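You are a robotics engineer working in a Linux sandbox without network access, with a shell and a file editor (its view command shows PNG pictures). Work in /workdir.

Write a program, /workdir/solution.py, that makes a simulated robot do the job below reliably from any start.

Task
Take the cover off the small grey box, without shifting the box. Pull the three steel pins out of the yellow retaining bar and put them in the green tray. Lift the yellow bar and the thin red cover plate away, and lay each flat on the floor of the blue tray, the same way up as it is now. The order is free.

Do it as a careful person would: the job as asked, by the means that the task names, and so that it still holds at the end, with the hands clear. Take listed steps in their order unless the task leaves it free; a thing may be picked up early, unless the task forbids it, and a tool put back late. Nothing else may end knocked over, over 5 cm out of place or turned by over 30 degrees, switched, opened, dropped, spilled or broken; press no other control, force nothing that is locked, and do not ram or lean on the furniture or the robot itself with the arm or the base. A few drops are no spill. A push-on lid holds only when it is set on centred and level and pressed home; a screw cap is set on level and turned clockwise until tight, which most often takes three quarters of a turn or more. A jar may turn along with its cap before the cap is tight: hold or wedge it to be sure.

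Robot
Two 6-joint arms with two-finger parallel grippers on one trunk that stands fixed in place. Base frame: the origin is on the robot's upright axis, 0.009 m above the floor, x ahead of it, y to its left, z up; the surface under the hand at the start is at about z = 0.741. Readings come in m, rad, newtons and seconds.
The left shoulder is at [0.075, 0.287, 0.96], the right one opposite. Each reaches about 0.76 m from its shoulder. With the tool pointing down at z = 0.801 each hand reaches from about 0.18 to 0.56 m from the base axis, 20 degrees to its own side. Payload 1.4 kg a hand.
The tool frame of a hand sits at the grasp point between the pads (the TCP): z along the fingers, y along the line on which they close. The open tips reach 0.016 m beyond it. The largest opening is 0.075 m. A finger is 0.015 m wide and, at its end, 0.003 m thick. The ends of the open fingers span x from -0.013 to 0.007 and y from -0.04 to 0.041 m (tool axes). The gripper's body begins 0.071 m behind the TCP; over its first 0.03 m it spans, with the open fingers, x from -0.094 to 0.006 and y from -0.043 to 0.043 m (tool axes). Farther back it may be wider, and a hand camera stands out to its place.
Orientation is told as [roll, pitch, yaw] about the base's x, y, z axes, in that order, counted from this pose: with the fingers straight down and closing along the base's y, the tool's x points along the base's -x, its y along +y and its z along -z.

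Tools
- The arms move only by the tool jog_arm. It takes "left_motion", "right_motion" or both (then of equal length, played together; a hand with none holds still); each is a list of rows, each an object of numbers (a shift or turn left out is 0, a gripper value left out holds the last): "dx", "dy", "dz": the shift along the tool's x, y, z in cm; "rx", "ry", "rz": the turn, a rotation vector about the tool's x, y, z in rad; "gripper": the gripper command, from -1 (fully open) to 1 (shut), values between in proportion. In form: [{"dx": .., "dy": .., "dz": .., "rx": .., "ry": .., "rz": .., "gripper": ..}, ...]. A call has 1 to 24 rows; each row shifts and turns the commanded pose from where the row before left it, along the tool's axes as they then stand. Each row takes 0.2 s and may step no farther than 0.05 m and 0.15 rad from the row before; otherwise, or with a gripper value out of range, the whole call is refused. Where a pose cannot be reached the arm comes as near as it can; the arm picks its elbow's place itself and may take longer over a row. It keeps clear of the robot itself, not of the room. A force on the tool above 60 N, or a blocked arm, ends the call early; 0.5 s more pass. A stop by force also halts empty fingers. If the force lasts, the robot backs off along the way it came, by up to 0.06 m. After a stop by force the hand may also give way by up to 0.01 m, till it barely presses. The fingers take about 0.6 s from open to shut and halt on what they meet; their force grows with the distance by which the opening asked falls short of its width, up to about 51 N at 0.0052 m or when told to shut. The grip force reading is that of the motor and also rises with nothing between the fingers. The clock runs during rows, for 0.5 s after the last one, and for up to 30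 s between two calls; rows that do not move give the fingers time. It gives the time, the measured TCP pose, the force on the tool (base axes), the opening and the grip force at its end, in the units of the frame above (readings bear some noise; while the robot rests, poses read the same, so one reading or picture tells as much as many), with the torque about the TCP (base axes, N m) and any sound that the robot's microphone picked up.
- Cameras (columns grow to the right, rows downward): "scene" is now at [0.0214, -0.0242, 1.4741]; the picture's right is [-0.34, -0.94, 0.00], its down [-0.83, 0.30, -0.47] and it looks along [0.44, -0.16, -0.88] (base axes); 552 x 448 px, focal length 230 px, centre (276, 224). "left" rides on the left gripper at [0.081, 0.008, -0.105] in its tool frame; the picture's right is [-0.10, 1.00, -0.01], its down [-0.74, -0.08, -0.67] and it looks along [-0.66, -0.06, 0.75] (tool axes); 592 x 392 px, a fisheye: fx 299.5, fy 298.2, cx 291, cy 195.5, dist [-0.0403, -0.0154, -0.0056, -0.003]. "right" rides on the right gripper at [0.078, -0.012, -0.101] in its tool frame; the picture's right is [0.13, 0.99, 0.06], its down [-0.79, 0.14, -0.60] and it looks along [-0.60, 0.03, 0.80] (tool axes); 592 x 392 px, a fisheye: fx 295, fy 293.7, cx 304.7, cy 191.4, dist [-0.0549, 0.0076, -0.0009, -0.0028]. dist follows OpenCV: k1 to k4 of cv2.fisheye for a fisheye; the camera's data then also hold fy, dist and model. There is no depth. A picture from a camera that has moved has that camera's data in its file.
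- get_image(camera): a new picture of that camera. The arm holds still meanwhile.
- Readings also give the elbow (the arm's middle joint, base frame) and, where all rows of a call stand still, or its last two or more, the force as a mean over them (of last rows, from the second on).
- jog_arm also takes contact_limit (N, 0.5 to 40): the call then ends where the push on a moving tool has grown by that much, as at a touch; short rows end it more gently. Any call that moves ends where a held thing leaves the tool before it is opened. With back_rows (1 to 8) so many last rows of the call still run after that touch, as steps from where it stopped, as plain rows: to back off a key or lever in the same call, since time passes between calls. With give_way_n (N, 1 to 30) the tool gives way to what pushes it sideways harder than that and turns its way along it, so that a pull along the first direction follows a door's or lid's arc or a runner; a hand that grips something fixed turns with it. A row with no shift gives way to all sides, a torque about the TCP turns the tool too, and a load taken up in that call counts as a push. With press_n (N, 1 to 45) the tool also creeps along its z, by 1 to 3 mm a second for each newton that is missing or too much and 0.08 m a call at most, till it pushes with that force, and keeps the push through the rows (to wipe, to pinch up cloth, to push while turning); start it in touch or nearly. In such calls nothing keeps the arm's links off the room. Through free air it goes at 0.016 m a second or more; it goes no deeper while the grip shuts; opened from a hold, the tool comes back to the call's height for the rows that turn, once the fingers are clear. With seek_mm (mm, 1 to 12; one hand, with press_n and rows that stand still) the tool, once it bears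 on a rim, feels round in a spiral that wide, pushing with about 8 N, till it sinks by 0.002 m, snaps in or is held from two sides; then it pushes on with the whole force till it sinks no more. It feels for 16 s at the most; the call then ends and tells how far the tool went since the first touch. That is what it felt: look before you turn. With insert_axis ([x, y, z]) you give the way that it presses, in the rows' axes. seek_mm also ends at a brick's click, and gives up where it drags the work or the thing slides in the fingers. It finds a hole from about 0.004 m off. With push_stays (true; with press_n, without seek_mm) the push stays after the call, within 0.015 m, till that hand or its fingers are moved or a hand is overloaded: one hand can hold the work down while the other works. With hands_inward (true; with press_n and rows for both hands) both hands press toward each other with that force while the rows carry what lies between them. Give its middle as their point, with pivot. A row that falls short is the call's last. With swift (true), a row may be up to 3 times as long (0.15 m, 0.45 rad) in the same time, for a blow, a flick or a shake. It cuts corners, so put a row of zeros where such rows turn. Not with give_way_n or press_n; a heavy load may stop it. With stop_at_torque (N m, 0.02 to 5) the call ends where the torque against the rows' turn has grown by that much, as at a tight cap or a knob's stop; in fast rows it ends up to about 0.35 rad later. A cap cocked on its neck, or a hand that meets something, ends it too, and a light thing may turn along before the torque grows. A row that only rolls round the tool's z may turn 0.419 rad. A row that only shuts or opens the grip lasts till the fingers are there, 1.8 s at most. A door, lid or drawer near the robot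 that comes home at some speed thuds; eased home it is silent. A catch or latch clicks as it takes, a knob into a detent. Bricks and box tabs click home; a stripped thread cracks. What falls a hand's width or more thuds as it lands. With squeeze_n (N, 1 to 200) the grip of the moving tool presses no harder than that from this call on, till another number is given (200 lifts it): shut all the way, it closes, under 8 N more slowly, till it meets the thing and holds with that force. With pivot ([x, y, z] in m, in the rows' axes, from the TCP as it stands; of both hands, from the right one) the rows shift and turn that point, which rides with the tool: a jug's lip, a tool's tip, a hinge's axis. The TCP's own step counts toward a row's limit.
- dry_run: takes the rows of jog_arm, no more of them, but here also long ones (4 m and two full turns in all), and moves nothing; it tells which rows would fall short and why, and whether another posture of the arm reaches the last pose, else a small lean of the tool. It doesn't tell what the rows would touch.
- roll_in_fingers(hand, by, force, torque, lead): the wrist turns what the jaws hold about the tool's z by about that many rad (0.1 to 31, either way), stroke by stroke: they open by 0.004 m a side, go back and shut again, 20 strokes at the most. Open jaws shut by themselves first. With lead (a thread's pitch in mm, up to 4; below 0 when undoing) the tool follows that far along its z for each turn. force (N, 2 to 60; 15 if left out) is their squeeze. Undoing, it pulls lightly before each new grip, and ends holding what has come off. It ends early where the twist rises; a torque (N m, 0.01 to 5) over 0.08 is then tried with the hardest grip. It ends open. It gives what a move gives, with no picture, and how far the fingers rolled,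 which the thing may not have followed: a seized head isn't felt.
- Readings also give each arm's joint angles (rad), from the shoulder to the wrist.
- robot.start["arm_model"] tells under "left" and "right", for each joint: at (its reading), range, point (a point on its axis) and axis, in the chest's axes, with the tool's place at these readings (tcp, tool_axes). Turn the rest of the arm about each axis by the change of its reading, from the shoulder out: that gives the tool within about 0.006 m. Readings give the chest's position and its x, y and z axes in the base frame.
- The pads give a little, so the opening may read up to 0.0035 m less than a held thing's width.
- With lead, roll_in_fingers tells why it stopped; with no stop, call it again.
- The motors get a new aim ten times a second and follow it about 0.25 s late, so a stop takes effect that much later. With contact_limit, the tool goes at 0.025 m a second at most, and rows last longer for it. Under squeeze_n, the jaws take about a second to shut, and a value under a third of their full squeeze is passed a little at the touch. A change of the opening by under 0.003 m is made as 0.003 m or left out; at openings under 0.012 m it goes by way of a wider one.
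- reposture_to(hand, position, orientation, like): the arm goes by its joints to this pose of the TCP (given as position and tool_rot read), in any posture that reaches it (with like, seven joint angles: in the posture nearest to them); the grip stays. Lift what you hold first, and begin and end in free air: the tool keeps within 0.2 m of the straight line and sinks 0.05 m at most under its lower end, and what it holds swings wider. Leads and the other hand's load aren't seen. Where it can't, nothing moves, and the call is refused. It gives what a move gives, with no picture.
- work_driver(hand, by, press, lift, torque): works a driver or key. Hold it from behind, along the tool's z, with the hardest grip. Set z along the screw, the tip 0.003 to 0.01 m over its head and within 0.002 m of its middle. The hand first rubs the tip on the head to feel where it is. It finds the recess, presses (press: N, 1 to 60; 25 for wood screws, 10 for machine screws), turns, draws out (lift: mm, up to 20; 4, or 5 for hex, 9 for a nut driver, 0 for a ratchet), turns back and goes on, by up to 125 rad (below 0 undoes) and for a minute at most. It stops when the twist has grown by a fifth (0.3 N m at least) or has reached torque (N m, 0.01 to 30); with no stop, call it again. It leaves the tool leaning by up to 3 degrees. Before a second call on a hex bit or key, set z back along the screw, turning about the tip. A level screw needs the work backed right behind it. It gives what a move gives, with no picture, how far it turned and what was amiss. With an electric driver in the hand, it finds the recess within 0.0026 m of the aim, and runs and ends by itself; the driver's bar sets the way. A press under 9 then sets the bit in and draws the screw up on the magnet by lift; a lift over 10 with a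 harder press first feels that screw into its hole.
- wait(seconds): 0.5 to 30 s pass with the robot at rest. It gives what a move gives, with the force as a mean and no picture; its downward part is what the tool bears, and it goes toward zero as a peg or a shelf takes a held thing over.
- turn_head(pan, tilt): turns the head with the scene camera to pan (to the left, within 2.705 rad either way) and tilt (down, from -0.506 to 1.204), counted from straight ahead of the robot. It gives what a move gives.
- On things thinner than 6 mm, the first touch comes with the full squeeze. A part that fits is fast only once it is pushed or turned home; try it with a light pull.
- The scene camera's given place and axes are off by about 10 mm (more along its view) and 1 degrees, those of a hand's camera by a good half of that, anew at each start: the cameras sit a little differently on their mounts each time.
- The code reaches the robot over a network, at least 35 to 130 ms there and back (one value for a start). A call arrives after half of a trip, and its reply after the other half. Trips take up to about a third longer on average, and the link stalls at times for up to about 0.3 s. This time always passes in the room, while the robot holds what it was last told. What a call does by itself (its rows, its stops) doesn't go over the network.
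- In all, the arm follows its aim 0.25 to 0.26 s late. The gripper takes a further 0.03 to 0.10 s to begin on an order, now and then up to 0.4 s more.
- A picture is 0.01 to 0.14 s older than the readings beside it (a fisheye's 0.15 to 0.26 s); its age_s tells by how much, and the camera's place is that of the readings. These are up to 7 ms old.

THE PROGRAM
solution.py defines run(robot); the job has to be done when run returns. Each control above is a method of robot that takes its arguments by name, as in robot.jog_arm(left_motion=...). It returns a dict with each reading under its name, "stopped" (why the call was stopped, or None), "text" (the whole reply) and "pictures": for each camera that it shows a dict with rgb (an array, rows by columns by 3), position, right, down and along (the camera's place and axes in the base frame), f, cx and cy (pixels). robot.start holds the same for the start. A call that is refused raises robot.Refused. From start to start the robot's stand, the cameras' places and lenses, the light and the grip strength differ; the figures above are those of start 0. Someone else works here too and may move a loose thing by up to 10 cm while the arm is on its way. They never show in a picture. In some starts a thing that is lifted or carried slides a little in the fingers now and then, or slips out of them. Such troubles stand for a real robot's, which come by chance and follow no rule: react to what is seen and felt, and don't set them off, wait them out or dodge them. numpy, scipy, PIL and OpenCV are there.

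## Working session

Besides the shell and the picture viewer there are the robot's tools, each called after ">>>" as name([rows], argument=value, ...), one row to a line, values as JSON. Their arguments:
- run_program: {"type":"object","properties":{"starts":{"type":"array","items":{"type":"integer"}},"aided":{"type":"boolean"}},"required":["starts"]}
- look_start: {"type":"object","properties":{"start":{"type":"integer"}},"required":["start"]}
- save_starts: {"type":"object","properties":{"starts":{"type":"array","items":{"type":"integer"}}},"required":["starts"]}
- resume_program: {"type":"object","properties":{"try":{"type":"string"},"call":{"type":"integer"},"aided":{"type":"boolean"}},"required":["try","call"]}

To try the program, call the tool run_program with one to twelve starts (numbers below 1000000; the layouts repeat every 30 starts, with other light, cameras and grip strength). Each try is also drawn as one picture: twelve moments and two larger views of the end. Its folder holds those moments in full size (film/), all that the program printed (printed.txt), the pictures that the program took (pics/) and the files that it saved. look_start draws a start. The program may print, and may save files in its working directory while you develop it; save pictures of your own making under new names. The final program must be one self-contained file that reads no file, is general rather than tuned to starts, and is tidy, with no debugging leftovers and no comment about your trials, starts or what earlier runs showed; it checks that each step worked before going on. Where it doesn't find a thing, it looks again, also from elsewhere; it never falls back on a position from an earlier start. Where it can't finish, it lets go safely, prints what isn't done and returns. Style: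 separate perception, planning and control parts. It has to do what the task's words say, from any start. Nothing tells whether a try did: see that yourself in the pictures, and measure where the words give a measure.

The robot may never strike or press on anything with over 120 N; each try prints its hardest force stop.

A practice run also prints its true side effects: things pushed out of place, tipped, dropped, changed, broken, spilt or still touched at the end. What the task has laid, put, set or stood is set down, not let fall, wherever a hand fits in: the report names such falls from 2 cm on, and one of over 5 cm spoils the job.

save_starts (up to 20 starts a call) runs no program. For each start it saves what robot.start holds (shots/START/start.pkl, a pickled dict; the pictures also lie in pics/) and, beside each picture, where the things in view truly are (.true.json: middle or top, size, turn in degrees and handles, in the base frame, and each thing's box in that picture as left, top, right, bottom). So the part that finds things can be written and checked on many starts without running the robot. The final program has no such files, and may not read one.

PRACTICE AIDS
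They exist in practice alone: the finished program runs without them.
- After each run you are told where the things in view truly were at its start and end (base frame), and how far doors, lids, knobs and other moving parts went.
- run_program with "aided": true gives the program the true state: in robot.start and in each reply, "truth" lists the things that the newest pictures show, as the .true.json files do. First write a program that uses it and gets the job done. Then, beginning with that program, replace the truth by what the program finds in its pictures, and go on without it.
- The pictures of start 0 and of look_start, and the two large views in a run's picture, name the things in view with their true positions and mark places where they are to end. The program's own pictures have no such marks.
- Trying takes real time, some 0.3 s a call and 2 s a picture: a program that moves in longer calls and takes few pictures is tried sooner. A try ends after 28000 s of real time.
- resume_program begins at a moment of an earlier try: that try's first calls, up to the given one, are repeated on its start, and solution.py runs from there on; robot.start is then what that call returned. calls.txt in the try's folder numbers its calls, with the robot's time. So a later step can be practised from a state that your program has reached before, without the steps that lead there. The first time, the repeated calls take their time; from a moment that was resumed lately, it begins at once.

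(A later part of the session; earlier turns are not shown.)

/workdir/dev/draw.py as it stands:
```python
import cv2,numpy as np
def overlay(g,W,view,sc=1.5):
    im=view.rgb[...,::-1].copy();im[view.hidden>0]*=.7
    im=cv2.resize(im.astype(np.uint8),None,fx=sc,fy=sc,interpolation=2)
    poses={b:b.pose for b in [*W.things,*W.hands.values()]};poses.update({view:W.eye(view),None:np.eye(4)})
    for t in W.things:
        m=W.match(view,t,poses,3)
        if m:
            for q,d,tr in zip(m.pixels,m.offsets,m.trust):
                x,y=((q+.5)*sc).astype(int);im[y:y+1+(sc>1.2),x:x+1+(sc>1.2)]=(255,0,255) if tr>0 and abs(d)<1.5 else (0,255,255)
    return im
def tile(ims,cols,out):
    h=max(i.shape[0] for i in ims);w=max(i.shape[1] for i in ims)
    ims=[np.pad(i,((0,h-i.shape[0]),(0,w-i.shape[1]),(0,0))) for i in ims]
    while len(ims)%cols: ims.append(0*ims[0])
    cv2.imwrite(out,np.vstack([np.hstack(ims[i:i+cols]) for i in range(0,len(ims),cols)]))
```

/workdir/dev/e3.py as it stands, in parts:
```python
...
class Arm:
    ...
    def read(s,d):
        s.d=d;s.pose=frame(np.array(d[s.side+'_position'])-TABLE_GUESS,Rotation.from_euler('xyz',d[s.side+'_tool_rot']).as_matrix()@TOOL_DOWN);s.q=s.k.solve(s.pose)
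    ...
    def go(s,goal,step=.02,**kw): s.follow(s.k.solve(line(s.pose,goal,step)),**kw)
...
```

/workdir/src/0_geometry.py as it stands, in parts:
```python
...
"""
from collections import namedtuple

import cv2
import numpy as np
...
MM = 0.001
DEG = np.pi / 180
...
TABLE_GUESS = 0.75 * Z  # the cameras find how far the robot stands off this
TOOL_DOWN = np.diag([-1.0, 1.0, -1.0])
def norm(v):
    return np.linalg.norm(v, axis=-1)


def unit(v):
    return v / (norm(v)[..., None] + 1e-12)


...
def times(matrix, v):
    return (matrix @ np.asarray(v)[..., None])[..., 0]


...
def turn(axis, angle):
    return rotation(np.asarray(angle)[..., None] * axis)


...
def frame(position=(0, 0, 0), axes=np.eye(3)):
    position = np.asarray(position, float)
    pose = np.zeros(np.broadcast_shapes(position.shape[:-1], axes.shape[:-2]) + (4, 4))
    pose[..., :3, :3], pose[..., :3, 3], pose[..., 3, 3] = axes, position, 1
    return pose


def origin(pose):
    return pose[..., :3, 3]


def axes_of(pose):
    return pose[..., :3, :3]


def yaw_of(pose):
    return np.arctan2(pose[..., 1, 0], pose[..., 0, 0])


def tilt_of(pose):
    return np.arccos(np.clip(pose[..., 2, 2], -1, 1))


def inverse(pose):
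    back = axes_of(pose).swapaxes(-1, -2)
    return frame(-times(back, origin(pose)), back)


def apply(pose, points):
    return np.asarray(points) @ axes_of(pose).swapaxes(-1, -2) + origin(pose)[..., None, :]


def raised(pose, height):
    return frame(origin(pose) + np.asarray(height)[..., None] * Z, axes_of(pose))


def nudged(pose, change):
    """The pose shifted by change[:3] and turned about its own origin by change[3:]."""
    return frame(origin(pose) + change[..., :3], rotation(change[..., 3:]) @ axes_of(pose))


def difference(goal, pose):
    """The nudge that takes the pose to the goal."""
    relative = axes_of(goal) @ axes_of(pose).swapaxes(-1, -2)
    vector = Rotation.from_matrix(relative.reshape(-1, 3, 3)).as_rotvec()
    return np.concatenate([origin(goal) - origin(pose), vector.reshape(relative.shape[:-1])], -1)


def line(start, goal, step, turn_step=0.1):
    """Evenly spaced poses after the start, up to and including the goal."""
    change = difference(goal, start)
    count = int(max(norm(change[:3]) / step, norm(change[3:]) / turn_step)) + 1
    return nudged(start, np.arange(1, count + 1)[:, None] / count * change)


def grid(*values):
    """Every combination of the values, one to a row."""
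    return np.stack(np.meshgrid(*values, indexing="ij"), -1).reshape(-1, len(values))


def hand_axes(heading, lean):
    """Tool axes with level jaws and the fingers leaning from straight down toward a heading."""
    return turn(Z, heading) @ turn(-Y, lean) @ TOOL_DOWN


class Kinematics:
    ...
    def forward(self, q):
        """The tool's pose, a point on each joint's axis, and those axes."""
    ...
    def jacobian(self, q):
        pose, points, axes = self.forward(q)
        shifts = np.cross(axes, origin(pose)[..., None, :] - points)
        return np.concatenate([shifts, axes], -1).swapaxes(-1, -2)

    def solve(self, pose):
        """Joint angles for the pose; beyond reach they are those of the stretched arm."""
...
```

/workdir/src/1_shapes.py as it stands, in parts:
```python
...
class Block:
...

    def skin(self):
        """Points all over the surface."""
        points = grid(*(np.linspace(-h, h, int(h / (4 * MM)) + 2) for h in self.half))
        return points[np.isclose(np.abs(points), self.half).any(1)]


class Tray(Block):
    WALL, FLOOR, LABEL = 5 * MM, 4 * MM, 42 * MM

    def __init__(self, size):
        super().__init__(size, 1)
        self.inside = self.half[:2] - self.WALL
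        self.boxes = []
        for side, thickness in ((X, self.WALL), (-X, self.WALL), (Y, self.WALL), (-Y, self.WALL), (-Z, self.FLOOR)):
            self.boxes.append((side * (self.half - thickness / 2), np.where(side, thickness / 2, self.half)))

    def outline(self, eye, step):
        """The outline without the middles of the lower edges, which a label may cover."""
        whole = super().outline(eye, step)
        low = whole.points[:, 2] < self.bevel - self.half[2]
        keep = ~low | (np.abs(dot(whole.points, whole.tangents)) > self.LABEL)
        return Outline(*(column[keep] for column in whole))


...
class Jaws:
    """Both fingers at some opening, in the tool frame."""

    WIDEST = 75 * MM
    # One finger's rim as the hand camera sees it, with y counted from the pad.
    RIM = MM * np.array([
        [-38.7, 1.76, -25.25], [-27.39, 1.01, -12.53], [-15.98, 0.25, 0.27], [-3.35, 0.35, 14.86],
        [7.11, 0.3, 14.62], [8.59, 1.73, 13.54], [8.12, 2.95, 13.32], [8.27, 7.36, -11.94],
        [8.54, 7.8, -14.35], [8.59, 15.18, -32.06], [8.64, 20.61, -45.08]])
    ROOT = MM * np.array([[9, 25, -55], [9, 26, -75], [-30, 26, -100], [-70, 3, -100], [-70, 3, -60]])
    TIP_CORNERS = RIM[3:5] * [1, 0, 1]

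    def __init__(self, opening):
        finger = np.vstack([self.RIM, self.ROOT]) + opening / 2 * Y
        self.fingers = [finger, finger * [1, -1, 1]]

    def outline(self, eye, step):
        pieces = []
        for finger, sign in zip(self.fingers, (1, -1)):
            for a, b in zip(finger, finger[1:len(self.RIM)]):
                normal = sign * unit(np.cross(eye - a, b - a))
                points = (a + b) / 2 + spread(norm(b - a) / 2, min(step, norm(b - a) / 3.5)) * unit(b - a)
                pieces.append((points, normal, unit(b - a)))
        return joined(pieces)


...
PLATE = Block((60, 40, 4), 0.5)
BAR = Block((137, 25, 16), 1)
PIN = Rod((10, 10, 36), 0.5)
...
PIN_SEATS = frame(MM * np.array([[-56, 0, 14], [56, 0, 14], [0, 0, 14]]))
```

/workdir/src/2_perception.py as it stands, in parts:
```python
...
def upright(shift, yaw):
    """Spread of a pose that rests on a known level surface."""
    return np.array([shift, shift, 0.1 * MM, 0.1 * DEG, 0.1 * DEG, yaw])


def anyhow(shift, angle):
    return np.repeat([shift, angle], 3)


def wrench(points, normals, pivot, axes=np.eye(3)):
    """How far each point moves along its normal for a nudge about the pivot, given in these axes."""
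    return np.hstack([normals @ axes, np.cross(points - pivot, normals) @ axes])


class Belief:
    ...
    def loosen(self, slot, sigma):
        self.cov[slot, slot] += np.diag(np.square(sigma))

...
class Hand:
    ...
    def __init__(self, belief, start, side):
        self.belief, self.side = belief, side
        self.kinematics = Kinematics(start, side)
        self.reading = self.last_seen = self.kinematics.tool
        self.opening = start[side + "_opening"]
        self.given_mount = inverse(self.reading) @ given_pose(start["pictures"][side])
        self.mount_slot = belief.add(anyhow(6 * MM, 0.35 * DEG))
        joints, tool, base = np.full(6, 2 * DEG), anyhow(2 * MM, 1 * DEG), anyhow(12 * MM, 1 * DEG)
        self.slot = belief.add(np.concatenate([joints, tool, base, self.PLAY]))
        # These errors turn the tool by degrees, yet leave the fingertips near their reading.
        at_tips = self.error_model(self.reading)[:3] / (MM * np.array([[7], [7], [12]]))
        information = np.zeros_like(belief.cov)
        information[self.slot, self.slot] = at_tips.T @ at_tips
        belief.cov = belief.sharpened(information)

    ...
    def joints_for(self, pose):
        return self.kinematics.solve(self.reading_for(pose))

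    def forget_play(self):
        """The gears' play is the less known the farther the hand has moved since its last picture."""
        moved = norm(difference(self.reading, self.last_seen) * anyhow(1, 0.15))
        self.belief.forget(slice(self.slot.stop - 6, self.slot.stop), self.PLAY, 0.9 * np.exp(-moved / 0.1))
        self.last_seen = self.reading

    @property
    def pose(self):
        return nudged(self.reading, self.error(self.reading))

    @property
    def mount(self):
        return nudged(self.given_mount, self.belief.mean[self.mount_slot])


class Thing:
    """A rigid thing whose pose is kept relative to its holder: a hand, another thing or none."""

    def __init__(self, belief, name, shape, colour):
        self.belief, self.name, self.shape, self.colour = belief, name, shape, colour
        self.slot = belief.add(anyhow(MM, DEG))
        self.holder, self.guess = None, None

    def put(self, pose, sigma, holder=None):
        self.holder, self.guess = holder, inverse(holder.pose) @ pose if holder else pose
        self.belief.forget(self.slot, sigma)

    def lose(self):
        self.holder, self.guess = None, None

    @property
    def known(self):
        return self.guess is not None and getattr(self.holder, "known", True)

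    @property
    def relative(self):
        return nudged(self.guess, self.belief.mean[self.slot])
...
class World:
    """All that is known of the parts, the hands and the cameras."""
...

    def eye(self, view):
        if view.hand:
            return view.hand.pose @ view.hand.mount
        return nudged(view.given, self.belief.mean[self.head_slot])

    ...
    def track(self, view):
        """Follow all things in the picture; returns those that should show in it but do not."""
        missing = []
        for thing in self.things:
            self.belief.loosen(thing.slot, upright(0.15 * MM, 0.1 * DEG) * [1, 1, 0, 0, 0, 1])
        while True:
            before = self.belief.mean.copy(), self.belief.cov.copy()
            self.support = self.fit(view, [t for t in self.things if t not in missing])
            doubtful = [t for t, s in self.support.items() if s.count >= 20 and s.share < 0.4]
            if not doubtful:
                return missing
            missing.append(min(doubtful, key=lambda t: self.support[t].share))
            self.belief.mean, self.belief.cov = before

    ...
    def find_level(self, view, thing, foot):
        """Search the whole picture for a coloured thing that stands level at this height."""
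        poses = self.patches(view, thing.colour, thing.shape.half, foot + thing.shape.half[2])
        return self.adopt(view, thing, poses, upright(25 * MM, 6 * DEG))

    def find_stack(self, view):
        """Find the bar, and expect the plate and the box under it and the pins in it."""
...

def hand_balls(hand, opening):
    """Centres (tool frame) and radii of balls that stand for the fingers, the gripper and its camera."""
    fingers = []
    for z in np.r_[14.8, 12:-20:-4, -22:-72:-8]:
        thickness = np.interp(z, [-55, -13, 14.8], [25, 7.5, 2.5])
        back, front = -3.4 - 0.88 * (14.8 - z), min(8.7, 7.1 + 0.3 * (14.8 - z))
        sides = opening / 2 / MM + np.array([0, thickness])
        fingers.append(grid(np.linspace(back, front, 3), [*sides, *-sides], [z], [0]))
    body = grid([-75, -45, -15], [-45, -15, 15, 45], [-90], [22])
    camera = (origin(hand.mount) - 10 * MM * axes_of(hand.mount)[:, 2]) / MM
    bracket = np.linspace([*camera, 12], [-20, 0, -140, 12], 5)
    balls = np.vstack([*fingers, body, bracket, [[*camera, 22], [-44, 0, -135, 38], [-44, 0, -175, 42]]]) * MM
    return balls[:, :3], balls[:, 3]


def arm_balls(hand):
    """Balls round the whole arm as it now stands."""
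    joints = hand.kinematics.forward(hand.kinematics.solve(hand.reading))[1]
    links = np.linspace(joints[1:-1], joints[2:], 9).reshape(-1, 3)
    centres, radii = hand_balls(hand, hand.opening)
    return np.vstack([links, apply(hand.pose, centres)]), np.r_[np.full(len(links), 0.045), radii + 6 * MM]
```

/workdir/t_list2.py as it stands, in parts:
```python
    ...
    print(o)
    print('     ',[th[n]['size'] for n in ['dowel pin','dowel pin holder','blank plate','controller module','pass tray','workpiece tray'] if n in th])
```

View /workdir/start0/pics/000_scene.png

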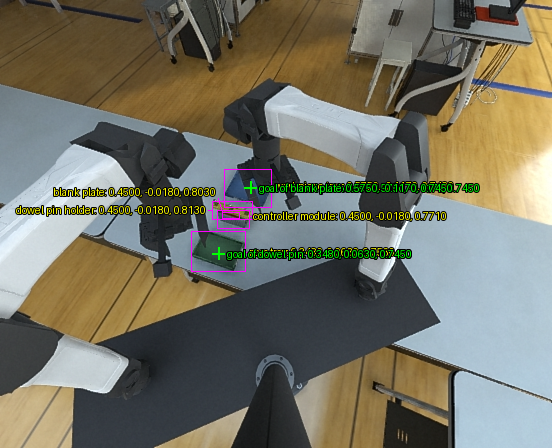

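View /workdir/runs/006_start1/film.png

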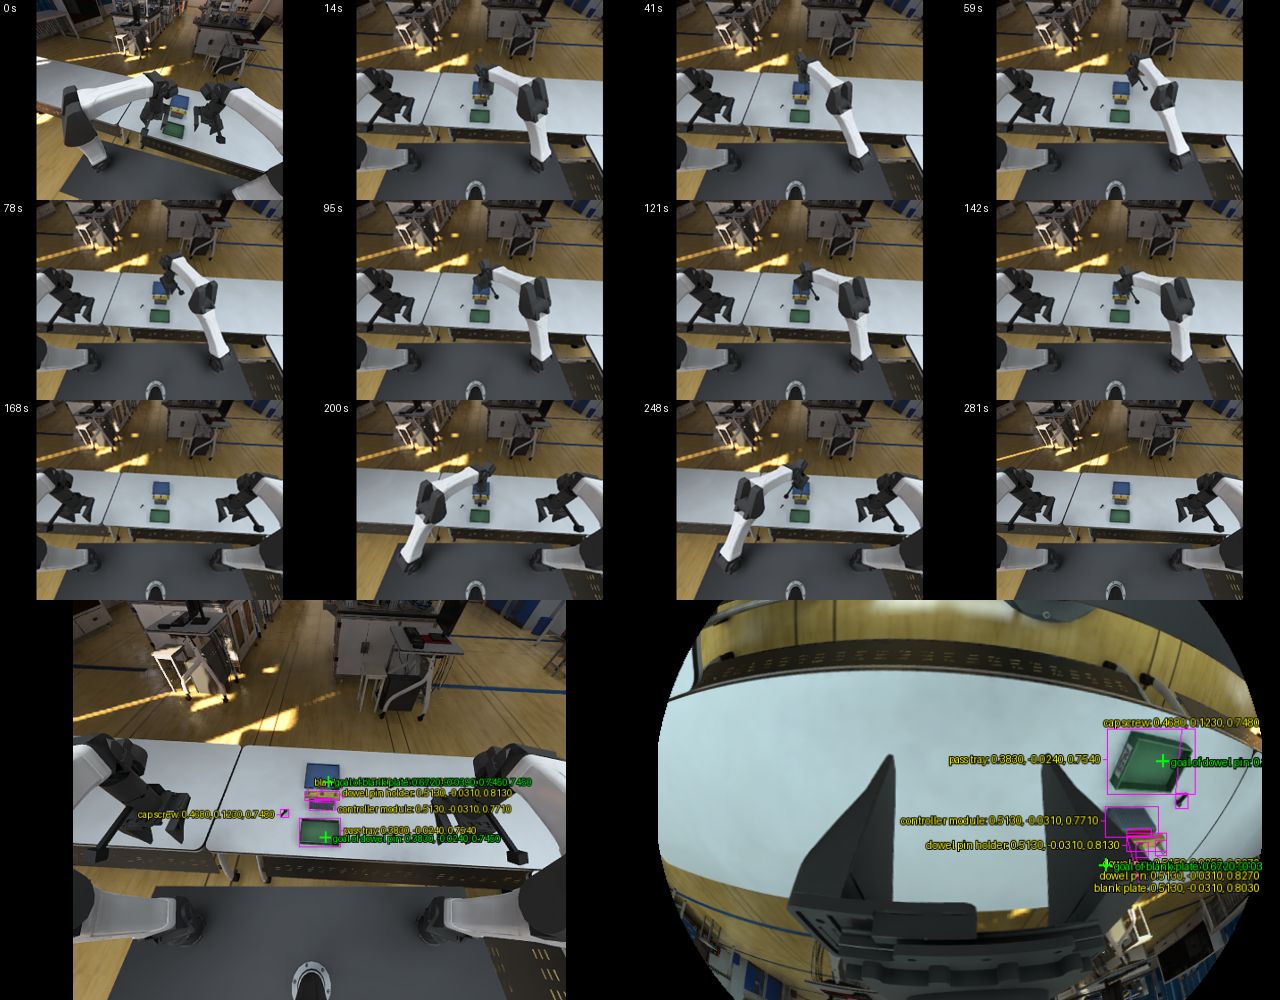

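```bash
cd /workdir && df -h . | tail -1 && python3 - <<'E'
import re
s=open('src/2_perception.py').read()
a=s.index('def hand_balls'); b=s.index('def arm_balls')
s=s[:a]+'''def hand_balls(hand, opening):
    """Centres (tool frame) and radii of balls that stand for the fingers, the gripper and its camera."""
    fingers = []
    for z in (14.8, 8, 0, -10, -22, -36, -52, -68):
        thickness = np.interp(z, [-55, -13, 14.8], [25, 7.5, 2.5])
        back, front = -3.4 - 0.88 * (14.8 - z), min(8.7, 7.1 + 0.3 * (14.8 - z))
        sides = opening / 2 / MM + np.array([0, thickness])
        fingers.append(grid([back, front], [*sides, *-sides], [z], [0]))
    body = grid([-75, -45, -15], [-45, -15, 15, 45], [-90], [26])
    camera = (origin(hand.mount) - 10 * MM * axes_of(hand.mount)[:, 2]) / MM
    bracket = np.linspace([*camera, 28], [-20, 0, -140, 16], 4)
    balls = np.vstack([*fingers, body, bracket, [[-44, 0, -135, 40], [-44, 0, -175, 44]]]) * MM
    return balls[:, :3], balls[:, 3]


'''+s[b:]
open('src/2_perception.py','w').write(s)
E
cat > src/3_planning.py <<'E'
# --------------------------------------------------------------------------
# Planning
# --------------------------------------------------------------------------

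RELEASE_PLAY = 7 * MM  # how much wider than a part the jaws open to let it go
CORNERS = grid(*[(-1, 1)] * 3)

# A grip is the hand's pose in the part's frame, a spot the part's pose in its tray's frame.
Options = namedtuple("Options", "cost grip width opening spot")


def chosen(options, index):
    return Options(*(column[index] for column in options))


class Terrain:
    """The table and the things on it, as upright boxes to be kept off."""

    def __init__(self, things):
        boxes = [(np.eye(2), np.zeros(2), np.full(2, 9.0), 0.0)]
        for thing in things:
            for middle, half in thing.shape.boxes:
                corners = apply(thing.pose, middle + half * CORNERS)
                centre, size, angle = cv2.minAreaRect(np.float32(corners[:, :2] / MM))
                axes = turn(Z, -angle * DEG)[:2, :2]
                boxes.append((axes, axes @ centre * MM, np.array(size) * MM / 2, corners[:, 2].max()))
        self.boxes = boxes

    def gaps(self, poses, centres, radii):
        """For each box: its level gap to each ball, and how far that ball hangs below its top."""
        placed = apply(poses, centres)
        for axes, middle, half, top in self.boxes:
            beyond = np.maximum(np.abs(placed[..., :2] @ axes.T - middle) - half, 0)
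            yield np.hypot(beyond[..., 0], beyond[..., 1]) - radii, top - placed[..., 2] + radii

    def room(self, poses, centres, radii=0):
        """How far the balls could move sideways at each pose."""
        return np.min([np.where(depth > MM / 2, gap, 1).min(-1) for gap, depth in self.gaps(poses, centres, radii)], 0)

    def rise(self, poses, margin, centres, radii=0):
        """How far each pose has to go up for the balls to clear everything by the margin."""
        depths = [np.where(gap < margin, depth, -1).max(-1) for gap, depth in self.gaps(poses, centres, radii)]
        return np.maximum(np.max(depths, 0) + margin, 0)


def crowding(room):
    return np.where(room > MM, np.polyval([1, 1.5, 0], 4 * MM / np.maximum(room, MM)), np.inf)


def strain(hand, poses):
    """A cost for working near the end of the arm's reach, infinite beyond it."""
    typical = frame(origin(poses).reshape(-1, 3).mean(0), hand_axes(bearing(hand, poses).mean(), 30 * DEG))
    joints = hand.kinematics.solve(nudged(raised(poses, 20 * MM), -hand.error(typical)))
    slack = hand.kinematics.slack(joints)
    return np.where(slack > 0.01, (0.07 / np.maximum(slack, 0.01)) ** 2, np.inf)


def bearing(hand, poses):
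    away = origin(poses) - hand.kinematics.shoulder
    return np.arctan2(away[..., 1], away[..., 0])


def stance(part):
    """The turn from a level frame to the part's own, and the part's half size in that level frame."""
    if part.shape is not PIN or abs(part.pose[2, 2]) > 0.7:
        return np.eye(4), part.shape.half
    up = unit(part.pose[2, :3] * [1, 1, 0])
    return frame(axes=np.array([Z, np.cross(up, Z), up])), PIN.half[::-1]


def pinch(heading, lean, depth):
    """Hand poses whose pads reach this deep below the origin and bear evenly about it."""
    axes = hand_axes(heading, lean)
    pad = Jaws.PAD @ axes.swapaxes(-1, -2)
    top = pad[..., 2].min(-1, keepdims=True) + depth
    touching = (pad[..., 2] < top)[..., None]
    middle = (pad * touching).sum(-2) / touching.sum(-2)
    return frame(-np.concatenate([middle[..., :2], top], -1), axes)


def grips(world, hand, part):
    """The ways in which the hand can take the part from where it is."""
    own, half = stance(part)
    standing = half[2] == PIN.half[2]
    headings = np.arange(0, 360, 15 if standing else 90) * DEG
    offsets = [0] if standing else np.linspace(-0.5, 0.5, 7) * half[0]
    heading, lean, offset = grid(headings, np.arange(0, 46, 5) * DEG, offsets).T
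    poses = pinch(heading, lean, min(17 * MM, 1.5 * half[2]))
    poses[:, :3, 3] += offset[:, None] * (turn(Z, heading) @ X) + half[2] * Z
    width = 2 * np.where(np.abs(np.sin(heading)) > 0.7, half[0], half[1])
    grip = inverse(own) @ poses
    effort = strain(hand, part.pose @ grip) + (lean / (35 * DEG)) ** 2 + (offset / (0.25 * half[0])) ** 2

    terrain = Terrain(t for t in world.things if t is not part and t not in world.lying_on(part))
    found = []
    for span, play in grid(np.unique(width[width < Jaws.WIDEST]), [20 * MM, 8 * MM]):
        opening, these = min(span + play, Jaws.WIDEST), width == span
        room = np.minimum(terrain.room(part.pose @ grip[these], *hand_balls(hand, opening)), opening - span)
        count = these.sum()
        found.append((effort[these] + crowding(room), grip[these], width[these], np.full(count, opening), np.zeros(count)))
    options = Options(*map(np.concatenate, zip(*found)))
    return chosen(options, np.isfinite(options.cost))


def transfers(world, hand, part, options, tilts=np.eye(4)):
    """For each free spot in the part's tray, the best of these grips to set it down with."""
    own, half = stance(part)
    tray = world.tray_for(part)
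    step, yaw_step = {PIN: (8, 30), BAR: (3, 5), PLATE: (6, 15)}[part.shape]
    across = [np.arange(-(h // (step * MM)), h / (step * MM)) * step * MM for h in tray.shape.inside]
    x, y, z, yaw = grid(*across, [half[2] + Tray.FLOOR - tray.shape.half[2]], np.arange(0, 360, yaw_step) * DEG).T
    spots = frame(np.stack([x, y, z], -1), turn(Z, yaw))
    spots = spots[(np.abs(apply(spots, half * CORNERS)[..., :2]) < tray.shape.inside - 2 * MM).all((1, 2))] @ own
    terrain = Terrain(t for t in world.things if t is not part)
    fit = crowding(terrain.room(tray.pose @ spots, part.shape.rim()))
    spots, fit = spots[np.isfinite(fit)], fit[np.isfinite(fit)]
    if not len(spots) or not len(options.cost):
        return chosen(options, slice(0))

    tilts = np.broadcast_to(tilts, options.grip.shape)
    poses = (tray.pose @ spots)[:, None] @ (tilts @ options.grip)
    costs = options.cost + strain(hand, poses)
    best = costs.argmin(1)
    poses, options = poses[np.arange(len(best)), best], chosen(options, best)
    cost = costs.min(1) + fit + (norm(difference(tray.pose @ spots, part.pose)[:, 3:]) / 2.5) ** 2
    for width in np.unique(options.width):
        these = np.isfinite(cost) & (options.width == width)
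        cost[these] += crowding(terrain.room(poses[these], *hand_balls(hand, width + RELEASE_PLAY)))
    order = np.argsort(cost)[:np.isfinite(cost).sum()]
    return chosen(options._replace(cost=cost, spot=spots @ tilts[best]), order)


def leaving_room(world, hand, options):
    """Add to each of the bar's transfers the cost of the best one that it leaves for the plate."""
    later = transfers(world, hand, world.plate, grips(world, hand, world.plate))
    if not len(later.cost):
        return options
    later = chosen(later, np.unique(np.geomspace(1, len(later.cost), 600).astype(int)) - 1)
    fingers = apply(later.grip, (later.width[:, None, None] / 2 + 9 * MM) * np.array([Y, -Y]) + 10 * MM * Z)
    taken = np.concatenate([apply(later.spot, fingers), apply(later.spot, (PLATE.half * CORNERS)[::2])], 1)
    extra = []
    for spot in options.spot:
        gap = norm(np.maximum(np.abs(apply(inverse(spot), taken)) - BAR.half, 0)[..., :2]).min(1)
        extra.append(np.min(later.cost + crowding(gap)))
    return options._replace(cost=options.cost + np.minimum(extra, 100))


def best_transfer(world, hand, part, options, tilts=np.eye(4)):
    options = transfers(world, hand, part, options, tilts)
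    if part is world.bar and world.plate.known and not world.is_placed(world.plate):
        options = leaving_room(world, hand, options)
    return chosen(options, options.cost.argmin()) if len(options.cost) else None


def plan_pick(world, hand, part):
    """The grip that serves best both for taking the part and for setting it down, or None."""
    options = grips(world, hand, part)
    order = np.argsort(options.cost)
    _, first = np.unique(options.grip[order].round(6), axis=0, return_index=True)
    return best_transfer(world, hand, part, chosen(options, order[np.sort(first)[:60]]))


def plan_place(world, hand, part, width):
    """The best spot for a part as it now sits in the fingers; it is let go tilted only if it must be."""
    own, half = stance(part)
    grip = inverse(part.relative)
    angles = np.array([0, 4, -4, 8, -8, 15, -15, 25, -25, 40, -40]) * DEG
    tilts = frame(axes=turn(axes_of(own @ grip)[:, 1], angles))
    lift = -apply(tilts, half * CORNERS)[..., 2].min(1) - half[2]
    same = np.ones(len(angles))
    options = Options(lift / MM, same[:, None, None] * grip, same * width, same * width, same)
    return best_transfer(world, hand, part, options, inverse(own) @ raised(tilts, lift) @ own)


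def plan_path(world, hand, goal, margin, opening):
    """Up, over and down to the goal, no higher than the hand and its load have to go."""
    centres, radii = hand_balls(hand, opening)
    for load in (t for t in world.things if t.holder is hand):
        rim = apply(load.relative, load.shape.rim())
        centres, radii = np.vstack([centres, rim]), np.pad(radii, (0, len(rim)))
    terrain = Terrain(t for t in world.things if t.holder is not hand)
    step = min(margin, 25 * MM)
    over = np.concatenate([[hand.pose], line(hand.pose, goal, step)])
    height = origin(over)[:, 2] + terrain.rise(over, margin, centres, radii)
    height = np.minimum(np.maximum.accumulate(height), np.maximum.accumulate(height[::-1])[::-1])
    padded = np.pad(height, 1, mode="edge")
    over = raised(over, np.max([padded[:-2], height, padded[2:]], 0) - origin(over)[:, 2])
    corners = [hand.pose, *over, goal]
    return np.concatenate([line(a, b, 1.5 * step) for a, b in zip(corners, corners[1:])])


def plan_vantage(world, hand, target, distance, aside=0.0):
    """A pose from which the hand's camera sees the target past the fingertips, or None."""
    heading, lean, ahead = grid(np.arange(-60, 61, 15) * DEG, np.arange(0, 41, 5) * DEG, np.array([24, 32, 42]) * DEG).T
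    axes = hand_axes(bearing(hand, frame(target)) + heading, lean)
    poses = frame(target - times(axes, origin(hand.mount) + distance * turn(-Y, ahead) @ Z), axes)
    rise = Terrain(world.things).rise(poses, 30 * MM, *hand_balls(hand, Jaws.WIDEST))
    poses = raised(poses, rise)
    cost = strain(hand, poses) + ((heading - aside) / 0.5) ** 2 + (lean / 0.5) ** 2 + (ahead / 0.5) ** 2 + rise / 0.03
    return poses[cost.argmin()] if np.isfinite(cost.min()) else None


E
cat > src/4_control.py <<'E'
# --------------------------------------------------------------------------
# Control
# --------------------------------------------------------------------------

class Trouble(Exception):
    """A step did not work."""


class Arm:
    """Steers a soft arm whose joints each trail their command; that lag is learnt on the way."""

    FRICTION = np.array([3, 15, 9, 7.5, 7, 4.5]) / 1000
    ROW_KEYS = ("dx", "dy", "dz", "rx", "ry", "rz")
    MOST_ROWS = 24

    def __init__(self, robot, hand):
        self.robot, self.hand, self.kinematics = robot, hand, hand.kinematics
        self.command = hand.kinematics.tool
        self.lag = np.array([-self.FRICTION, self.FRICTION])

    def note(self, reply):
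        side = self.hand.side
        axes = Rotation.from_euler("xyz", reply[side + "_tool_rot"]).as_matrix() @ TOOL_DOWN
        self.hand.reading = frame(reply[side + "_position"] - TABLE_GUESS, axes)
        self.hand.opening = reply[side + "_opening"]

    def jog(self, rows, **limits):
        side = self.hand.side
        for first in range(0, len(rows), self.MOST_ROWS):
            reply = self.robot.jog_arm(**{side + "_motion": rows[first:first + self.MOST_ROWS]}, **limits)
            self.note(reply)
            if reply["stopped"]:
                self.command = self.hand.reading
                with suppress(self.robot.Refused):  # a stop leaves the command unknown, so set it afresh
                    self.note(self.robot.reposture_to(
                        hand=side, position=reply[side + "_position"], orientation=reply[side + "_tool_rot"]))
                raise Trouble(reply["stopped"])

    def drive(self, path, free=True):
        """Take the joints along a path; only a move through free air tells how much they lag."""
        here = self.kinematics.solve(self.hand.reading)
        last, way, aims = here, np.zeros(6), []
        for joints in path:
            moves = np.abs(joints - last) > 4e-4
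            last, way = np.where(moves, joints, last), np.where(moves, np.sign(joints - last), way)
            aims.append(joints + self.lag.mean(0) + way * np.diff(self.lag, axis=0)[0] / 2)
        eased = path[-1] + self.lag.mean(0)
        taut = here + self.lag.mean(0) + 0.7 * (aims[0] - path[0] - self.lag.mean(0))
        rows = []
        for aim in self.kinematics.forward(np.array([taut, *aims, aims[-1], eased]))[0]:
            for pose in line(self.command, aim, 0.045, 0.14):
                row = difference(inverse(self.command) @ pose, np.eye(4)) * anyhow(100, 1)
                rows.append(dict(zip(self.ROW_KEYS, row.tolist())))
                self.command = pose
        self.jog(rows)
        if free:
            short = np.clip(path[-1] - self.kinematics.solve(self.hand.reading), -0.008, 0.008)
            self.lag += 0.5 * short * (way == [[-1], [1]])

    def follow(self, poses, free=True):
        self.drive(self.hand.joints_for(poses), free)

    def slide(self, goal, free=True):
        self.follow(line(self.hand.pose, goal, 5 * MM), free)

    def settle(self, goal, tolerance, tries=4):
        """Creep up to the goal with as few joints as will do, since each one that moves adds scatter."""
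        weights, subsets = anyhow(1, 0.1), grid(*[(0, 1)] * 6)[1:]
        for _ in range(tries):
            error = difference(goal, self.hand.pose) * weights
            if norm(error[:3] / tolerance) < 1 and norm(error[3:]) < 0.1 * DEG:
                return
            here = self.kinematics.solve(self.hand.reading)
            effect = self.kinematics.jacobian(here) * weights[:, None] * subsets[:, None]
            back = effect.swapaxes(1, 2)
            steps = times(np.linalg.inv(back @ effect + 1e-4 * np.eye(6)), back @ error)
            scatter = np.square(effect * (0.1 * self.FRICTION + 3e-4)).sum((1, 2))
            self.drive([here + steps[np.argmin(norm(error - times(effect, steps)) ** 2 + scatter)]])

    def open(self, opening):
        self.jog([{"gripper": float(np.clip(1 - 2 * opening / Jaws.WIDEST, -1, 1))}, {"dx": 0}])

    def shut(self, force):
        self.jog([{"gripper": 1}, {"dx": 0}, {"dx": 0}], squeeze_n=force)


E
python3 - <<'E'
s=open('/workdir/src/0_geometry.py').read()
s=s.replace("from collections import namedtuple\n","from collections import namedtuple\nfrom contextlib import suppress\n")
open('/workdir/src/0_geometry.py','w').write(s)
s=open('/workdir/src/1_shapes.py').read()
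a=s.index('    def skin'); b=s.index('class Tray')
s=s[:a]+'''    def rim(self):
        """Points along all edges."""
        points = grid(*(np.linspace(-h, h, int(h / (9 * MM)) + 2) for h in self.half))
        return points[np.isclose(np.abs(points), self.half).sum(1) > 1]


'''+s[b:]
s=s.replace("    TIP_CORNERS = RIM[3:5] * [1, 0, 1]\n","    PAD = MM * np.array([(x, 0, 15 - up) for up in range(25) for x in range(-25, 8) if x > -3.5 - 0.88 * up])\n")
open('/workdir/src/1_shapes.py','w').write(s)
s=open('/workdir/src/2_perception.py').read()
s=s.replace('''    def eye(self, view):''','''    @property
    def parts(self):
        return [*self.pins, self.bar, self.plate]

    def tray_for(self, part):
        return self.green if part.shape is PIN else self.blue

    def lying_on(self, part):
        """The other parts that rest on this one or in it."""
        def covers(other):
            points = apply(inverse(part.pose) @ other.pose, other.shape.rim())
            over = (np.abs(points[:, :2]) < part.shape.half[:2] - MM).all(1)
            return over.any() and points[over, 2].mean() > part.shape.half[2]

        direct = [p for p in self.parts if p is not part and p.known and covers(p)]
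        return direct + [p for p in self.pins if p.holder in direct and p not in direct]

    def is_placed(self, part):
        """Whether the part is within its tray's walls and, unless it is a pin, flat on the floor."""
        tray = self.tray_for(part)
        if not (part.known and tray.known) or isinstance(part.holder, Hand):
            return False
        pose = inverse(tray.pose) @ part.pose
        height = origin(pose)[2] + tray.shape.half[2] - Tray.FLOOR
        if part.shape is PIN:
            return (np.abs(origin(pose)[:2]) < tray.shape.inside).all() and height < PIN.half[2] + 4 * MM
        within = (np.abs(apply(pose, part.shape.rim())[:, :2]) < tray.shape.inside + MM).all()
        return within and tilt_of(pose) < 4 * DEG and abs(height - part.shape.half[2]) < 3 * MM

    def eye(self, view):''')
s=s.replace('''            self.belief.loosen(thing.slot, upright(0.15 * MM, 0.1 * DEG) * [1, 1, 0, 0, 0, 1])
''','''            self.belief.loosen(thing.slot, SLIDING if isinstance(thing.holder, Hand) else CREEPING)
''')
s=s.replace('''def wrench(''','''CREEPING = np.array([0.15 * MM, 0.15 * MM, 0, 0, 0, 0.1 * DEG])  # between two pictures, at rest
SLIDING = np.array([1.5 * MM, 0.3 * MM, 1.5 * MM, 0.7 * DEG, 2 * DEG, 0.7 * DEG])  # and in the fingers


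def wrench(''')
open('/workdir/src/2_perception.py','w').write(s)
E
cat > src/5_task.py <<'E'
# --------------------------------------------------------------------------
# The job
# --------------------------------------------------------------------------

SQUEEZE = {PIN: 20, BAR: 25, PLATE: 15}


class Job:
    def __init__(self, robot):
        self.robot, self.world = robot, World(robot.start)
        self.arms = {side: Arm(robot, hand) for side, hand in self.world.hands.items()}
        self.arm = self.arms["right"]
        for side in self.arms:
            self.world.view_of(side, robot.start["pictures"][side])

    @property
    def hand(self):
        return self.arm.hand

    def view(self, camera):
        return self.world.view_of(camera, self.robot.get_image(camera=camera)["pictures"][camera])

    def look(self):
        return self.world.track(self.view(self.hand.side))

    def travel(self, goal, margin):
        self.arm.follow(plan_path(self.world, self.hand, goal, margin, self.hand.opening))

    def park(self):
        side = np.sign(self.hand.kinematics.shoulder[1])
        self.travel(frame([0.27, 0.38 * side, 0.21], TOOL_DOWN), 40 * MM)

    def inspect(self, thing, distance=0.25, aside=0.0):
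        self.travel(plan_vantage(self.world, self.hand, origin(thing.pose), distance, aside), 30 * MM)
        return self.look()

    def survey(self):
        world = self.world
        for self.arm in self.arms.values():
            self.park()
        self.robot.turn_head(pan=0, tilt=0.95)
        view = self.view("scene")
        world.find_level(view, world.green, 0)
        world.find_level(view, world.blue, 0)
        world.find_stack(view)
        world.track(view)
        self.inspect(world.bar, 0.27)
        self.inspect(world.blue, 0.25, -0.3)
        self.inspect(world.bar, 0.2, -0.6)

    def pick(self, part, plan):
        arm, hand = self.arm, self.hand
        hover = 12 * MM + min(17 * MM, 1.5 * stance(part)[1][2])
        arm.open(plan.opening)
        self.travel(raised(part.pose @ plan.grip, hover), 15 * MM)
        self.world.belief.loosen(part.slot, 5 * CREEPING)
        self.look()
        arm.settle(raised(part.pose @ plan.grip, hover), MM * np.array([1.5, 1.5, 5]))
        arm.slide(raised(part.pose @ plan.grip, 3 * MM))
        self.look()
        arm.settle(part.pose @ plan.grip, MM * np.array([1, 1, 0.6 if part.shape is PLATE else 2]))
        arm.shut(SQUEEZE[part.shape])
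        self.world.belief.loosen(part.slot, 5 * CREEPING)
        self.look()
        if not -4 * MM < hand.opening - plan.width < 1.5 * MM:
            arm.open(plan.opening)
            arm.slide(raised(hand.pose, hover))
            raise Trouble(f"the fingers did not close on the {part.name}")
        part.put(part.pose, SLIDING / 2, hand)
        arm.slide(raised(hand.pose, 22 * MM if part.shape is PIN else 10 * MM))
        self.look()

    def place(self, part, width):
        arm, hand, tray = self.arm, self.hand, self.world.tray_for(part)
        plan = plan_place(self.world, hand, part, width)

        def goal(height):
            return raised(tray.pose @ plan.spot @ inverse(part.relative), height)

        self.travel(goal(18 * MM), 12 * MM)
        self.look()
        arm.settle(goal(16 * MM), MM * np.array([2, 2, 5]))
        arm.slide(goal(4 * MM))
        self.look()
        arm.slide(goal(-2 * MM), free=False)
        self.look()
        pose = part.pose
        arm.open(width + RELEASE_PLAY)
        part.put(pose, anyhow(1.5 * MM, 1.5 * DEG), tray)
        arm.slide(raised(hand.pose, 30 * MM))
        arm.open(Jaws.WIDEST)
        self.look()

    def work(self):
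        self.survey()
        for part in self.world.parts:
            try:
                plan = plan_pick(self.world, self.hand, part)
                self.pick(part, plan)
                self.place(part, plan.width)
            except Trouble as trouble:
                print(trouble)
                part.lose()
                self.look()
                self.arm.slide(raised(self.hand.pose, 30 * MM))
                self.arm.open(Jaws.WIDEST)
                for aside in (-0.6, 0.6):
                    self.inspect(self.world.box, 0.25, aside)
                    self.inspect(self.world.tray_for(part), 0.25, aside)
        self.inspect(self.world.blue)
        self.inspect(self.world.green)
        self.park()
        self.world.track(self.view("scene"))
        print([self.world.is_placed(p) for p in self.world.parts])


def run(robot):
    Job(robot).work()
E
cat > dev/rec.py <<'E'


# ---- development recorder ----
import pickle as _pk, time as _tm, traceback as _tb, io as _io
_real_run = run
_NAMES = {"green tray": "pass tray", "blue tray": "workpiece tray", "grey box": "controller module", "red plate": "blank plate", "yellow bar": "dowel pin holder"}
def _dump(o):
    class P(_pk.Pickler):
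        def persistent_id(s, x):
            if isinstance(x, type) and globals().get(x.__name__) is x and x.__module__ == World.__module__: return x.__name__
            if isinstance(x, Block):
                for k, v in globals().items():
                    if v is x: return k
        def reducer_override(s, x):
            if not isinstance(x, (type, tuple)) and type(x).__module__ == World.__module__ and globals().get(type(x).__name__) is type(x):
                import copyreg
                return copyreg._reconstructor, (type(x), object, None), x.__dict__
            return NotImplemented
    b = _io.BytesIO(); P(b).dump(o); return b.getvalue()
def run(robot):
    np.set_printoptions(precision=1, suppress=True, linewidth=200)
    CALLS, LOOKS, OUT = [], [], []
    S = dict(truth=robot.start.get('truth', []), t=0, npic=0)
    def log(*a): OUT.append(f"[{len(CALLS)} t{S['t']:.0f}] " + ' '.join(map(str, a)))
    import builtins
    def pr(*a): log('PRINT', *a); builtins.print(*a)
    globals()['print'] = pr
    class R:
        start = robot.start; Refused = robot.Refused
        def __getattr__(s, n):
            def f(**k):
                try: d = getattr(robot, n)(**k)
                except robot.Refused as e: log('REFUSED', n, e); raise
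                CALLS.append((n, k, {a: b for a, b in d.items() if a != 'pictures'}))
                S['t'] = d.get('time', S['t'])
                if n == 'get_image': S['truth'] = d.get('truth', []); S['npic'] += 1
                if d.get('stopped'): log('STOPPED', d['stopped'])
                for a in d:
                    if 'sound' in a or 'heard' in a: log('SOUND', d[a])
                if 'squeeze_n' in k: log('shut', [(d[x + '_opening'], d[x + '_gripper_force']) for x in ('left', 'right') if x + '_motion' in k])
                return d
            return f
    vo, tr = World.view_of, World.track
    def view_of(w, cam, pic):
        LOOKS.append(dict(call=len(CALLS), cam=cam, n=S['npic'], pic={k: v for k, v in pic.items() if k != 'rgb'}, world=_dump(w), truth=S['truth']))
        return vo(w, cam, pic)
    def track(w, view, *a, **k):
        m = tr(w, view, *a, **k); o = []
        LOOKS[-1]['after'] = _dump(w)
        for t in w.things:
            s = w.support.get(t); x = t.name.split()[0][:3] + (t.name[-1] if t.shape is PIN else '') + (f":{s.share:.2f}/{s.count}" if s else ':-')
            o.append(x)
        log('look', len(LOOKS) - 1, [f.name for f in _tb.extract_stack()[-4:-1]], 'MISSING' if m else '', *[t.name for t in m], '|', *o)
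        return m
    World.view_of, World.track = view_of, track
    for name in ('plan_pick', 'plan_place'):
        def wrap(fn, name=name):
            def g(w, h, part, *a):
                t0 = _tm.process_time(); p = fn(w, h, part, *a)
                if p is None: log(name, part.name, h.side, 'NONE'); return p
                hp = part.pose @ p.grip; pl = w.tray_for(part).pose @ p.spot @ p.grip
                log(name, part.name, h.side, f'cost {p.cost:.2f} w {p.width*1e3:.0f}/{p.opening*1e3:.0f} lean {180-tilt_of(hp)/DEG:.0f}/{180-tilt_of(pl)/DEG:.0f} head {yaw_of(-hp)/DEG:.0f}/{yaw_of(-pl)/DEG:.0f} grip', origin(p.grip) * 1e3, 'spot', origin(p.spot) * 1e3, f'yaw {yaw_of(p.spot)/DEG:.0f} tilt {tilt_of(p.spot)/DEG:.0f} q3 {h.joints_for(hp)[2]:.2f}/{h.joints_for(pl)[2]:.2f} cpu {_tm.process_time()-t0:.1f}')
                return p
            return g
        globals()[name] = wrap(globals()[name])
    try: _real_run(R())
    except Exception: pr(_tb.format_exc())
    log('cpu', _tm.process_time())
    open('log.txt', 'w').write('\n'.join(OUT) + '\n')
    st = dict(robot.start, pictures={c: {k: v for k, v in p.items() if k != 'rgb'} for c, p in robot.start['pictures'].items()})
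    _pk.dump((st, CALLS, LOOKS), open('log.pkl', 'wb'))
E
cat > dev/lib.py <<'E'
import sys,pickle,time,glob,io,os,json
sys.path.insert(0,'/workdir/dev')
from draw import *
for f in sorted(glob.glob('/workdir/src/*.py')): exec(compile(open(f).read(),f,'exec'))
np.set_printoptions(precision=1,suppress=True,linewidth=200)
class _U(pickle.Unpickler):
    def persistent_load(s,k): return globals()[k]
def undump(b): return _U(io.BytesIO(b)).load()
class Run:
    def __init__(s,d):
        s.d=d if os.path.isdir(d) else '/workdir/runs/'+d
        s.start,s.calls,s.looks=pickle.load(open(s.d+'/log.pkl','rb'))
        s.files=sorted([f for f in glob.glob(s.d+'/pics/*.png') if not os.path.basename(f).startswith('000_')],key=lambda f:int(os.path.basename(f).split('_')[0]))
    def file(s,i):
        l=s.looks[i];return s.files[l['n']-1] if l['n'] else f"{s.d}/pics/000_{l['cam']}.png"
    def pic(s,i): return dict(s.looks[i]['pic'],rgb=cv2.imread(s.file(i))[...,::-1].copy())
    def before(s,i):
        W=undump(s.looks[i]['world']);return W,W.view_of(s.looks[i]['cam'],s.pic(i))
    def after(s,i):
        W0,v=s.before(i)
        if 'after' not in s.looks[i]: return W0,v
        W=undump(s.looks[i]['after']);v.hand=W.hands.get(s.looks[i]['cam']);return W,v
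E
cat > t_plan.py <<'E'
import sys; sys.path.insert(0,'dev')
from lib import *
for n in map(int,sys.argv[1:]):
    st=pickle.load(open(f'shots/{n}/start.pkl','rb'));W=World(st)
    T={}
    for f in glob.glob(f'shots/{n}/pics/*.true.json'):
        for t in json.load(open(f))['things']:
            if 'centre' in t: T[t['name']]=t
    b=T['controller module'];yaw=(b['yaw']+90)*DEG;P=frame([*b['centre'][:2],0],turn(Z,yaw))
    if P[0,1]>0: P=P@frame(axes=turn(Z,np.pi))
    s=upright(MM,DEG)
    W.box.put(raised(P,.03),s);W.plate.put(raised(P,.062),s);W.bar.put(raised(P,.072),s)
    W.green.put(P@frame([0,.1305,.0125]),s);W.blue.put(P@frame([0,-.1605,.007]),s)
    for p,seat in zip(W.pins,PIN_SEATS): p.put(W.bar.pose@seat,s,W.bar)
    h=W.hands['right'];print('layout',n,origin(W.blue.pose)*1000,yaw_of(P)/DEG)
    for part in W.parts:
        t0=time.time();p=plan_pick(W,h,part)
        if p is None: print(part.name,'NONE');continue
        hp=part.pose@p.grip;pl=W.tray_for(part).pose@p.spot@p.grip
        print('  ',part.name,f'cost {p.cost:.2f} w {p.width*1e3:.0f}/{p.opening*1e3:.0f} lean {180-tilt_of(hp)/DEG:.0f} head {yaw_of(-hp)/DEG:.0f}/{yaw_of(-pl)/DEG:.0f} grip',origin(p.grip)*1e3,'spot',origin(p.spot)[:2]*1e3,f'yaw {yaw_of(p.spot)/DEG:.0f} q3 {h.joints_for(hp)[2]:.2f}/{h.joints_for(pl)[2]:.2f} cpu {time.time()-t0:.1f}')
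        part.put(W.tray_for(part).pose@p.spot,s,W.tray_for(part))
E
OMP_NUM_THREADS=1 python3 t_plan.py 0 1 2 10 15 23
```

```text
/dev/vda        252G  1.8G   80G   3% /
layout 0 [ 574.7 -119.     7. ] 51.0
   pin 1 cost 0.74 w 10/30 lean 0 head 126/126 grip [-0.6 -2.2 16. ] spot [-24.   0.] yaw 0 q3 1.42/1.35 cpu 0.3
   pin 2 cost 1.15 w 10/30 lean 20 head 36/36 grip [-2.5  0.7 17.5] spot [24.  0.] yaw 0 q3 0.87/1.40 cpu 0.2
   pin 3 cost 1.50 w 10/30 lean 0 head 141/111 grip [-0.  -2.3 16. ] spot [-8. 24.] yaw -30 q3 1.08/1.12 cpu 0.2
   yellow bar cost 3.28 w 25/45 lean 15 head 51/6 grip [-1.9  0.  12.3] spot [-6.  0.] yaw -45 q3 1.22/0.70 cpu 3.4
   red plate cost 3.24 w 40/60 lean 20 head 51/51 grip [-1.1  0.  15.5] spot [36. 36.] yaw 0 q3 1.38/0.66 cpu 0.1
layout 1 [673.3 -39.4   7. ] 87.0
   pin 1 cost 0.84 w 10/30 lean 0 head 132/132 grip [-1.6 -1.6 16. ] spot [8. 0.] yaw 0 q3 0.93/1.50 cpu 0.2
   pin 2 cost 1.48 w 10/30 lean 25 head 42/72 grip [-2.   2.  17.6] spot [-32.   8.] yaw 30 q3 0.84/1.99 cpu 0.2
   pin 3 cost 1.44 w 10/30 lean 20 head 27/27 grip [-1.3  2.2 17.5] spot [40. 16.] yaw 0 q3 0.97/1.68 cpu 0.2
   yellow bar cost 6.59 w 25/45 lean 45 head 87/42 grip [-4.9  0.  11.6] spot [-6.  0.] yaw -45 q3 1.32/0.59 cpu 1.9
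   red plate cost 6.68 w 40/60 lean 45 head 87/57 grip [-5.7  0.  14.6] spot [30. 30.] yaw -30 q3 1.33/0.56 cpu 0.1
layout 2 [644.1 -70.3   7. ] 49.00000000000001
   pin 1 cost 1.08 w 10/30 lean 15 head 34/34 grip [-2.3  0.6 17.3] spot [-24.   0.] yaw 0 q3 0.82/0.79 cpu 0.2
   pin 2 cost 2.14 w 10/30 lean 40 head 34/34 grip [-3.3  0.9 17. ] spot [24.  0.] yaw 0 q3 0.83/1.32 cpu 0.1
   pin 3 cost 2.19 w 10/30 lean 30 head 34/34 grip [-3.   0.8 17.5] spot [-48.  16.] yaw 0 q3 0.97/1.53 cpu 0.1
   yellow bar cost 5.39 w 25/45 lean 35 head 49/4 grip [-4.1  0.  12.3] spot [-6.  0.] yaw -45 q3 1.19/0.70 cpu 1.0
   red plate cost 4.43 w 40/60 lean 45 head 49/49 grip [-5.7  0.  14.6] spot [36. 36.] yaw 0 q3 1.50/0.85 cpu 0.1
layout 10 [642.4 -91.5   7. ] 46.99999999999999
   pin 1 cost 1.01 w 10/30 lean 15 head 47/47 grip [-2.3  0.  17.3] spot [-24.   0.] yaw 0 q3 0.92/0.89 cpu 0.2
   pin 2 cost 2.11 w 10/30 lean 40 head 32/32 grip [-3.3  0.9 17. ] spot [24.  0.] yaw 0 q3 0.93/1.37 cpu 0.1
   pin 3 cost 2.03 w 10/30 lean 25 head 32/32 grip [-2.7  0.7 17.6] spot [-48.  16.] yaw 0 q3 0.80/1.44 cpu 0.1
   yellow bar cost 5.19 w 25/45 lean 35 head 47/2 grip [-4.1  0.  12.3] spot [-6.  0.] yaw -45 q3 1.26/0.83 cpu 1.0
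   red plate cost 4.14 w 40/60 lean 40 head 47/47 grip [-4.6  0.  15. ] spot [36. 36.] yaw 0 q3 1.42/0.72 cpu 0.1
layout 15 [668.9 -45.    7. ] 85.0
   pin 1 cost 0.82 w 10/30 lean 0 head 130/130 grip [-1.6 -1.6 16. ] spot [0. 0.] yaw 0 q3 0.97/1.53 cpu 0.2
   pin 2 cost 1.53 w 10/30 lean 25 head 40/40 grip [-2.   2.  17.6] spot [ 40. -16.] yaw 0 q3 0.86/1.69 cpu 0.2
   pin 3 cost 1.36 w 10/30 lean 15 head 25/25 grip [-1.2  2.  17.3] spot [-40.   8.] yaw 0 q3 0.73/1.86 cpu 0.2
   yellow bar cost 6.50 w 25/45 lean 45 head 85/40 grip [-4.9  0.  11.6] spot [-6.  0.] yaw -45 q3 1.38/0.73 cpu 1.8
   red plate cost 7.59 w 40/60 lean 40 head 85/40 grip [-4.6  0.  15. ] spot [30. 30.] yaw -45 q3 1.31/0.61 cpu 0.1
layout 23 [675.9 -33.    7. ] 85.0
   pin 1 cost 0.93 w 10/30 lean 0 head 130/130 grip [-1.6 -1.6 16. ] spot [-16.   0.] yaw 0 q3 0.83/1.52 cpu 0.2
   pin 2 cost 1.57 w 10/30 lean 25 head 40/40 grip [-2.   2.  17.6] spot [32.  0.] yaw 0 q3 0.69/1.71 cpu 0.1
   pin 3 cost 1.72 w 10/30 lean 20 head 25/55 grip [-1.3  2.2 17.5] spot [-40.  16.] yaw 30 q3 0.87/1.93 cpu 0.2
   yellow bar cost 6.91 w 25/45 lean 45 head 85/45 grip [-16.3   0.   11.6] spot [0. 3.] yaw -40 q3 1.34/0.66 cpu 1.4
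   red plate cost 7.59 w 40/60 lean 45 head 85/10 grip [-10.7   0.   14.6] spot [-42. -30.] yaw -75 q3 1.34/0.50 cpu 0.1
```

```bash
cd /workdir && cat > build.sh <<'E'
#!/bin/sh
cd /workdir; cat src/*.py > solution.py; [ "$1" = dev ] && cat dev/rec.py $2 >> solution.py; python3 -m py_compile solution.py && wc -l solution.py
E
chmod +x build.sh; ./build.sh dev
```

```text
1251 solution.py
```

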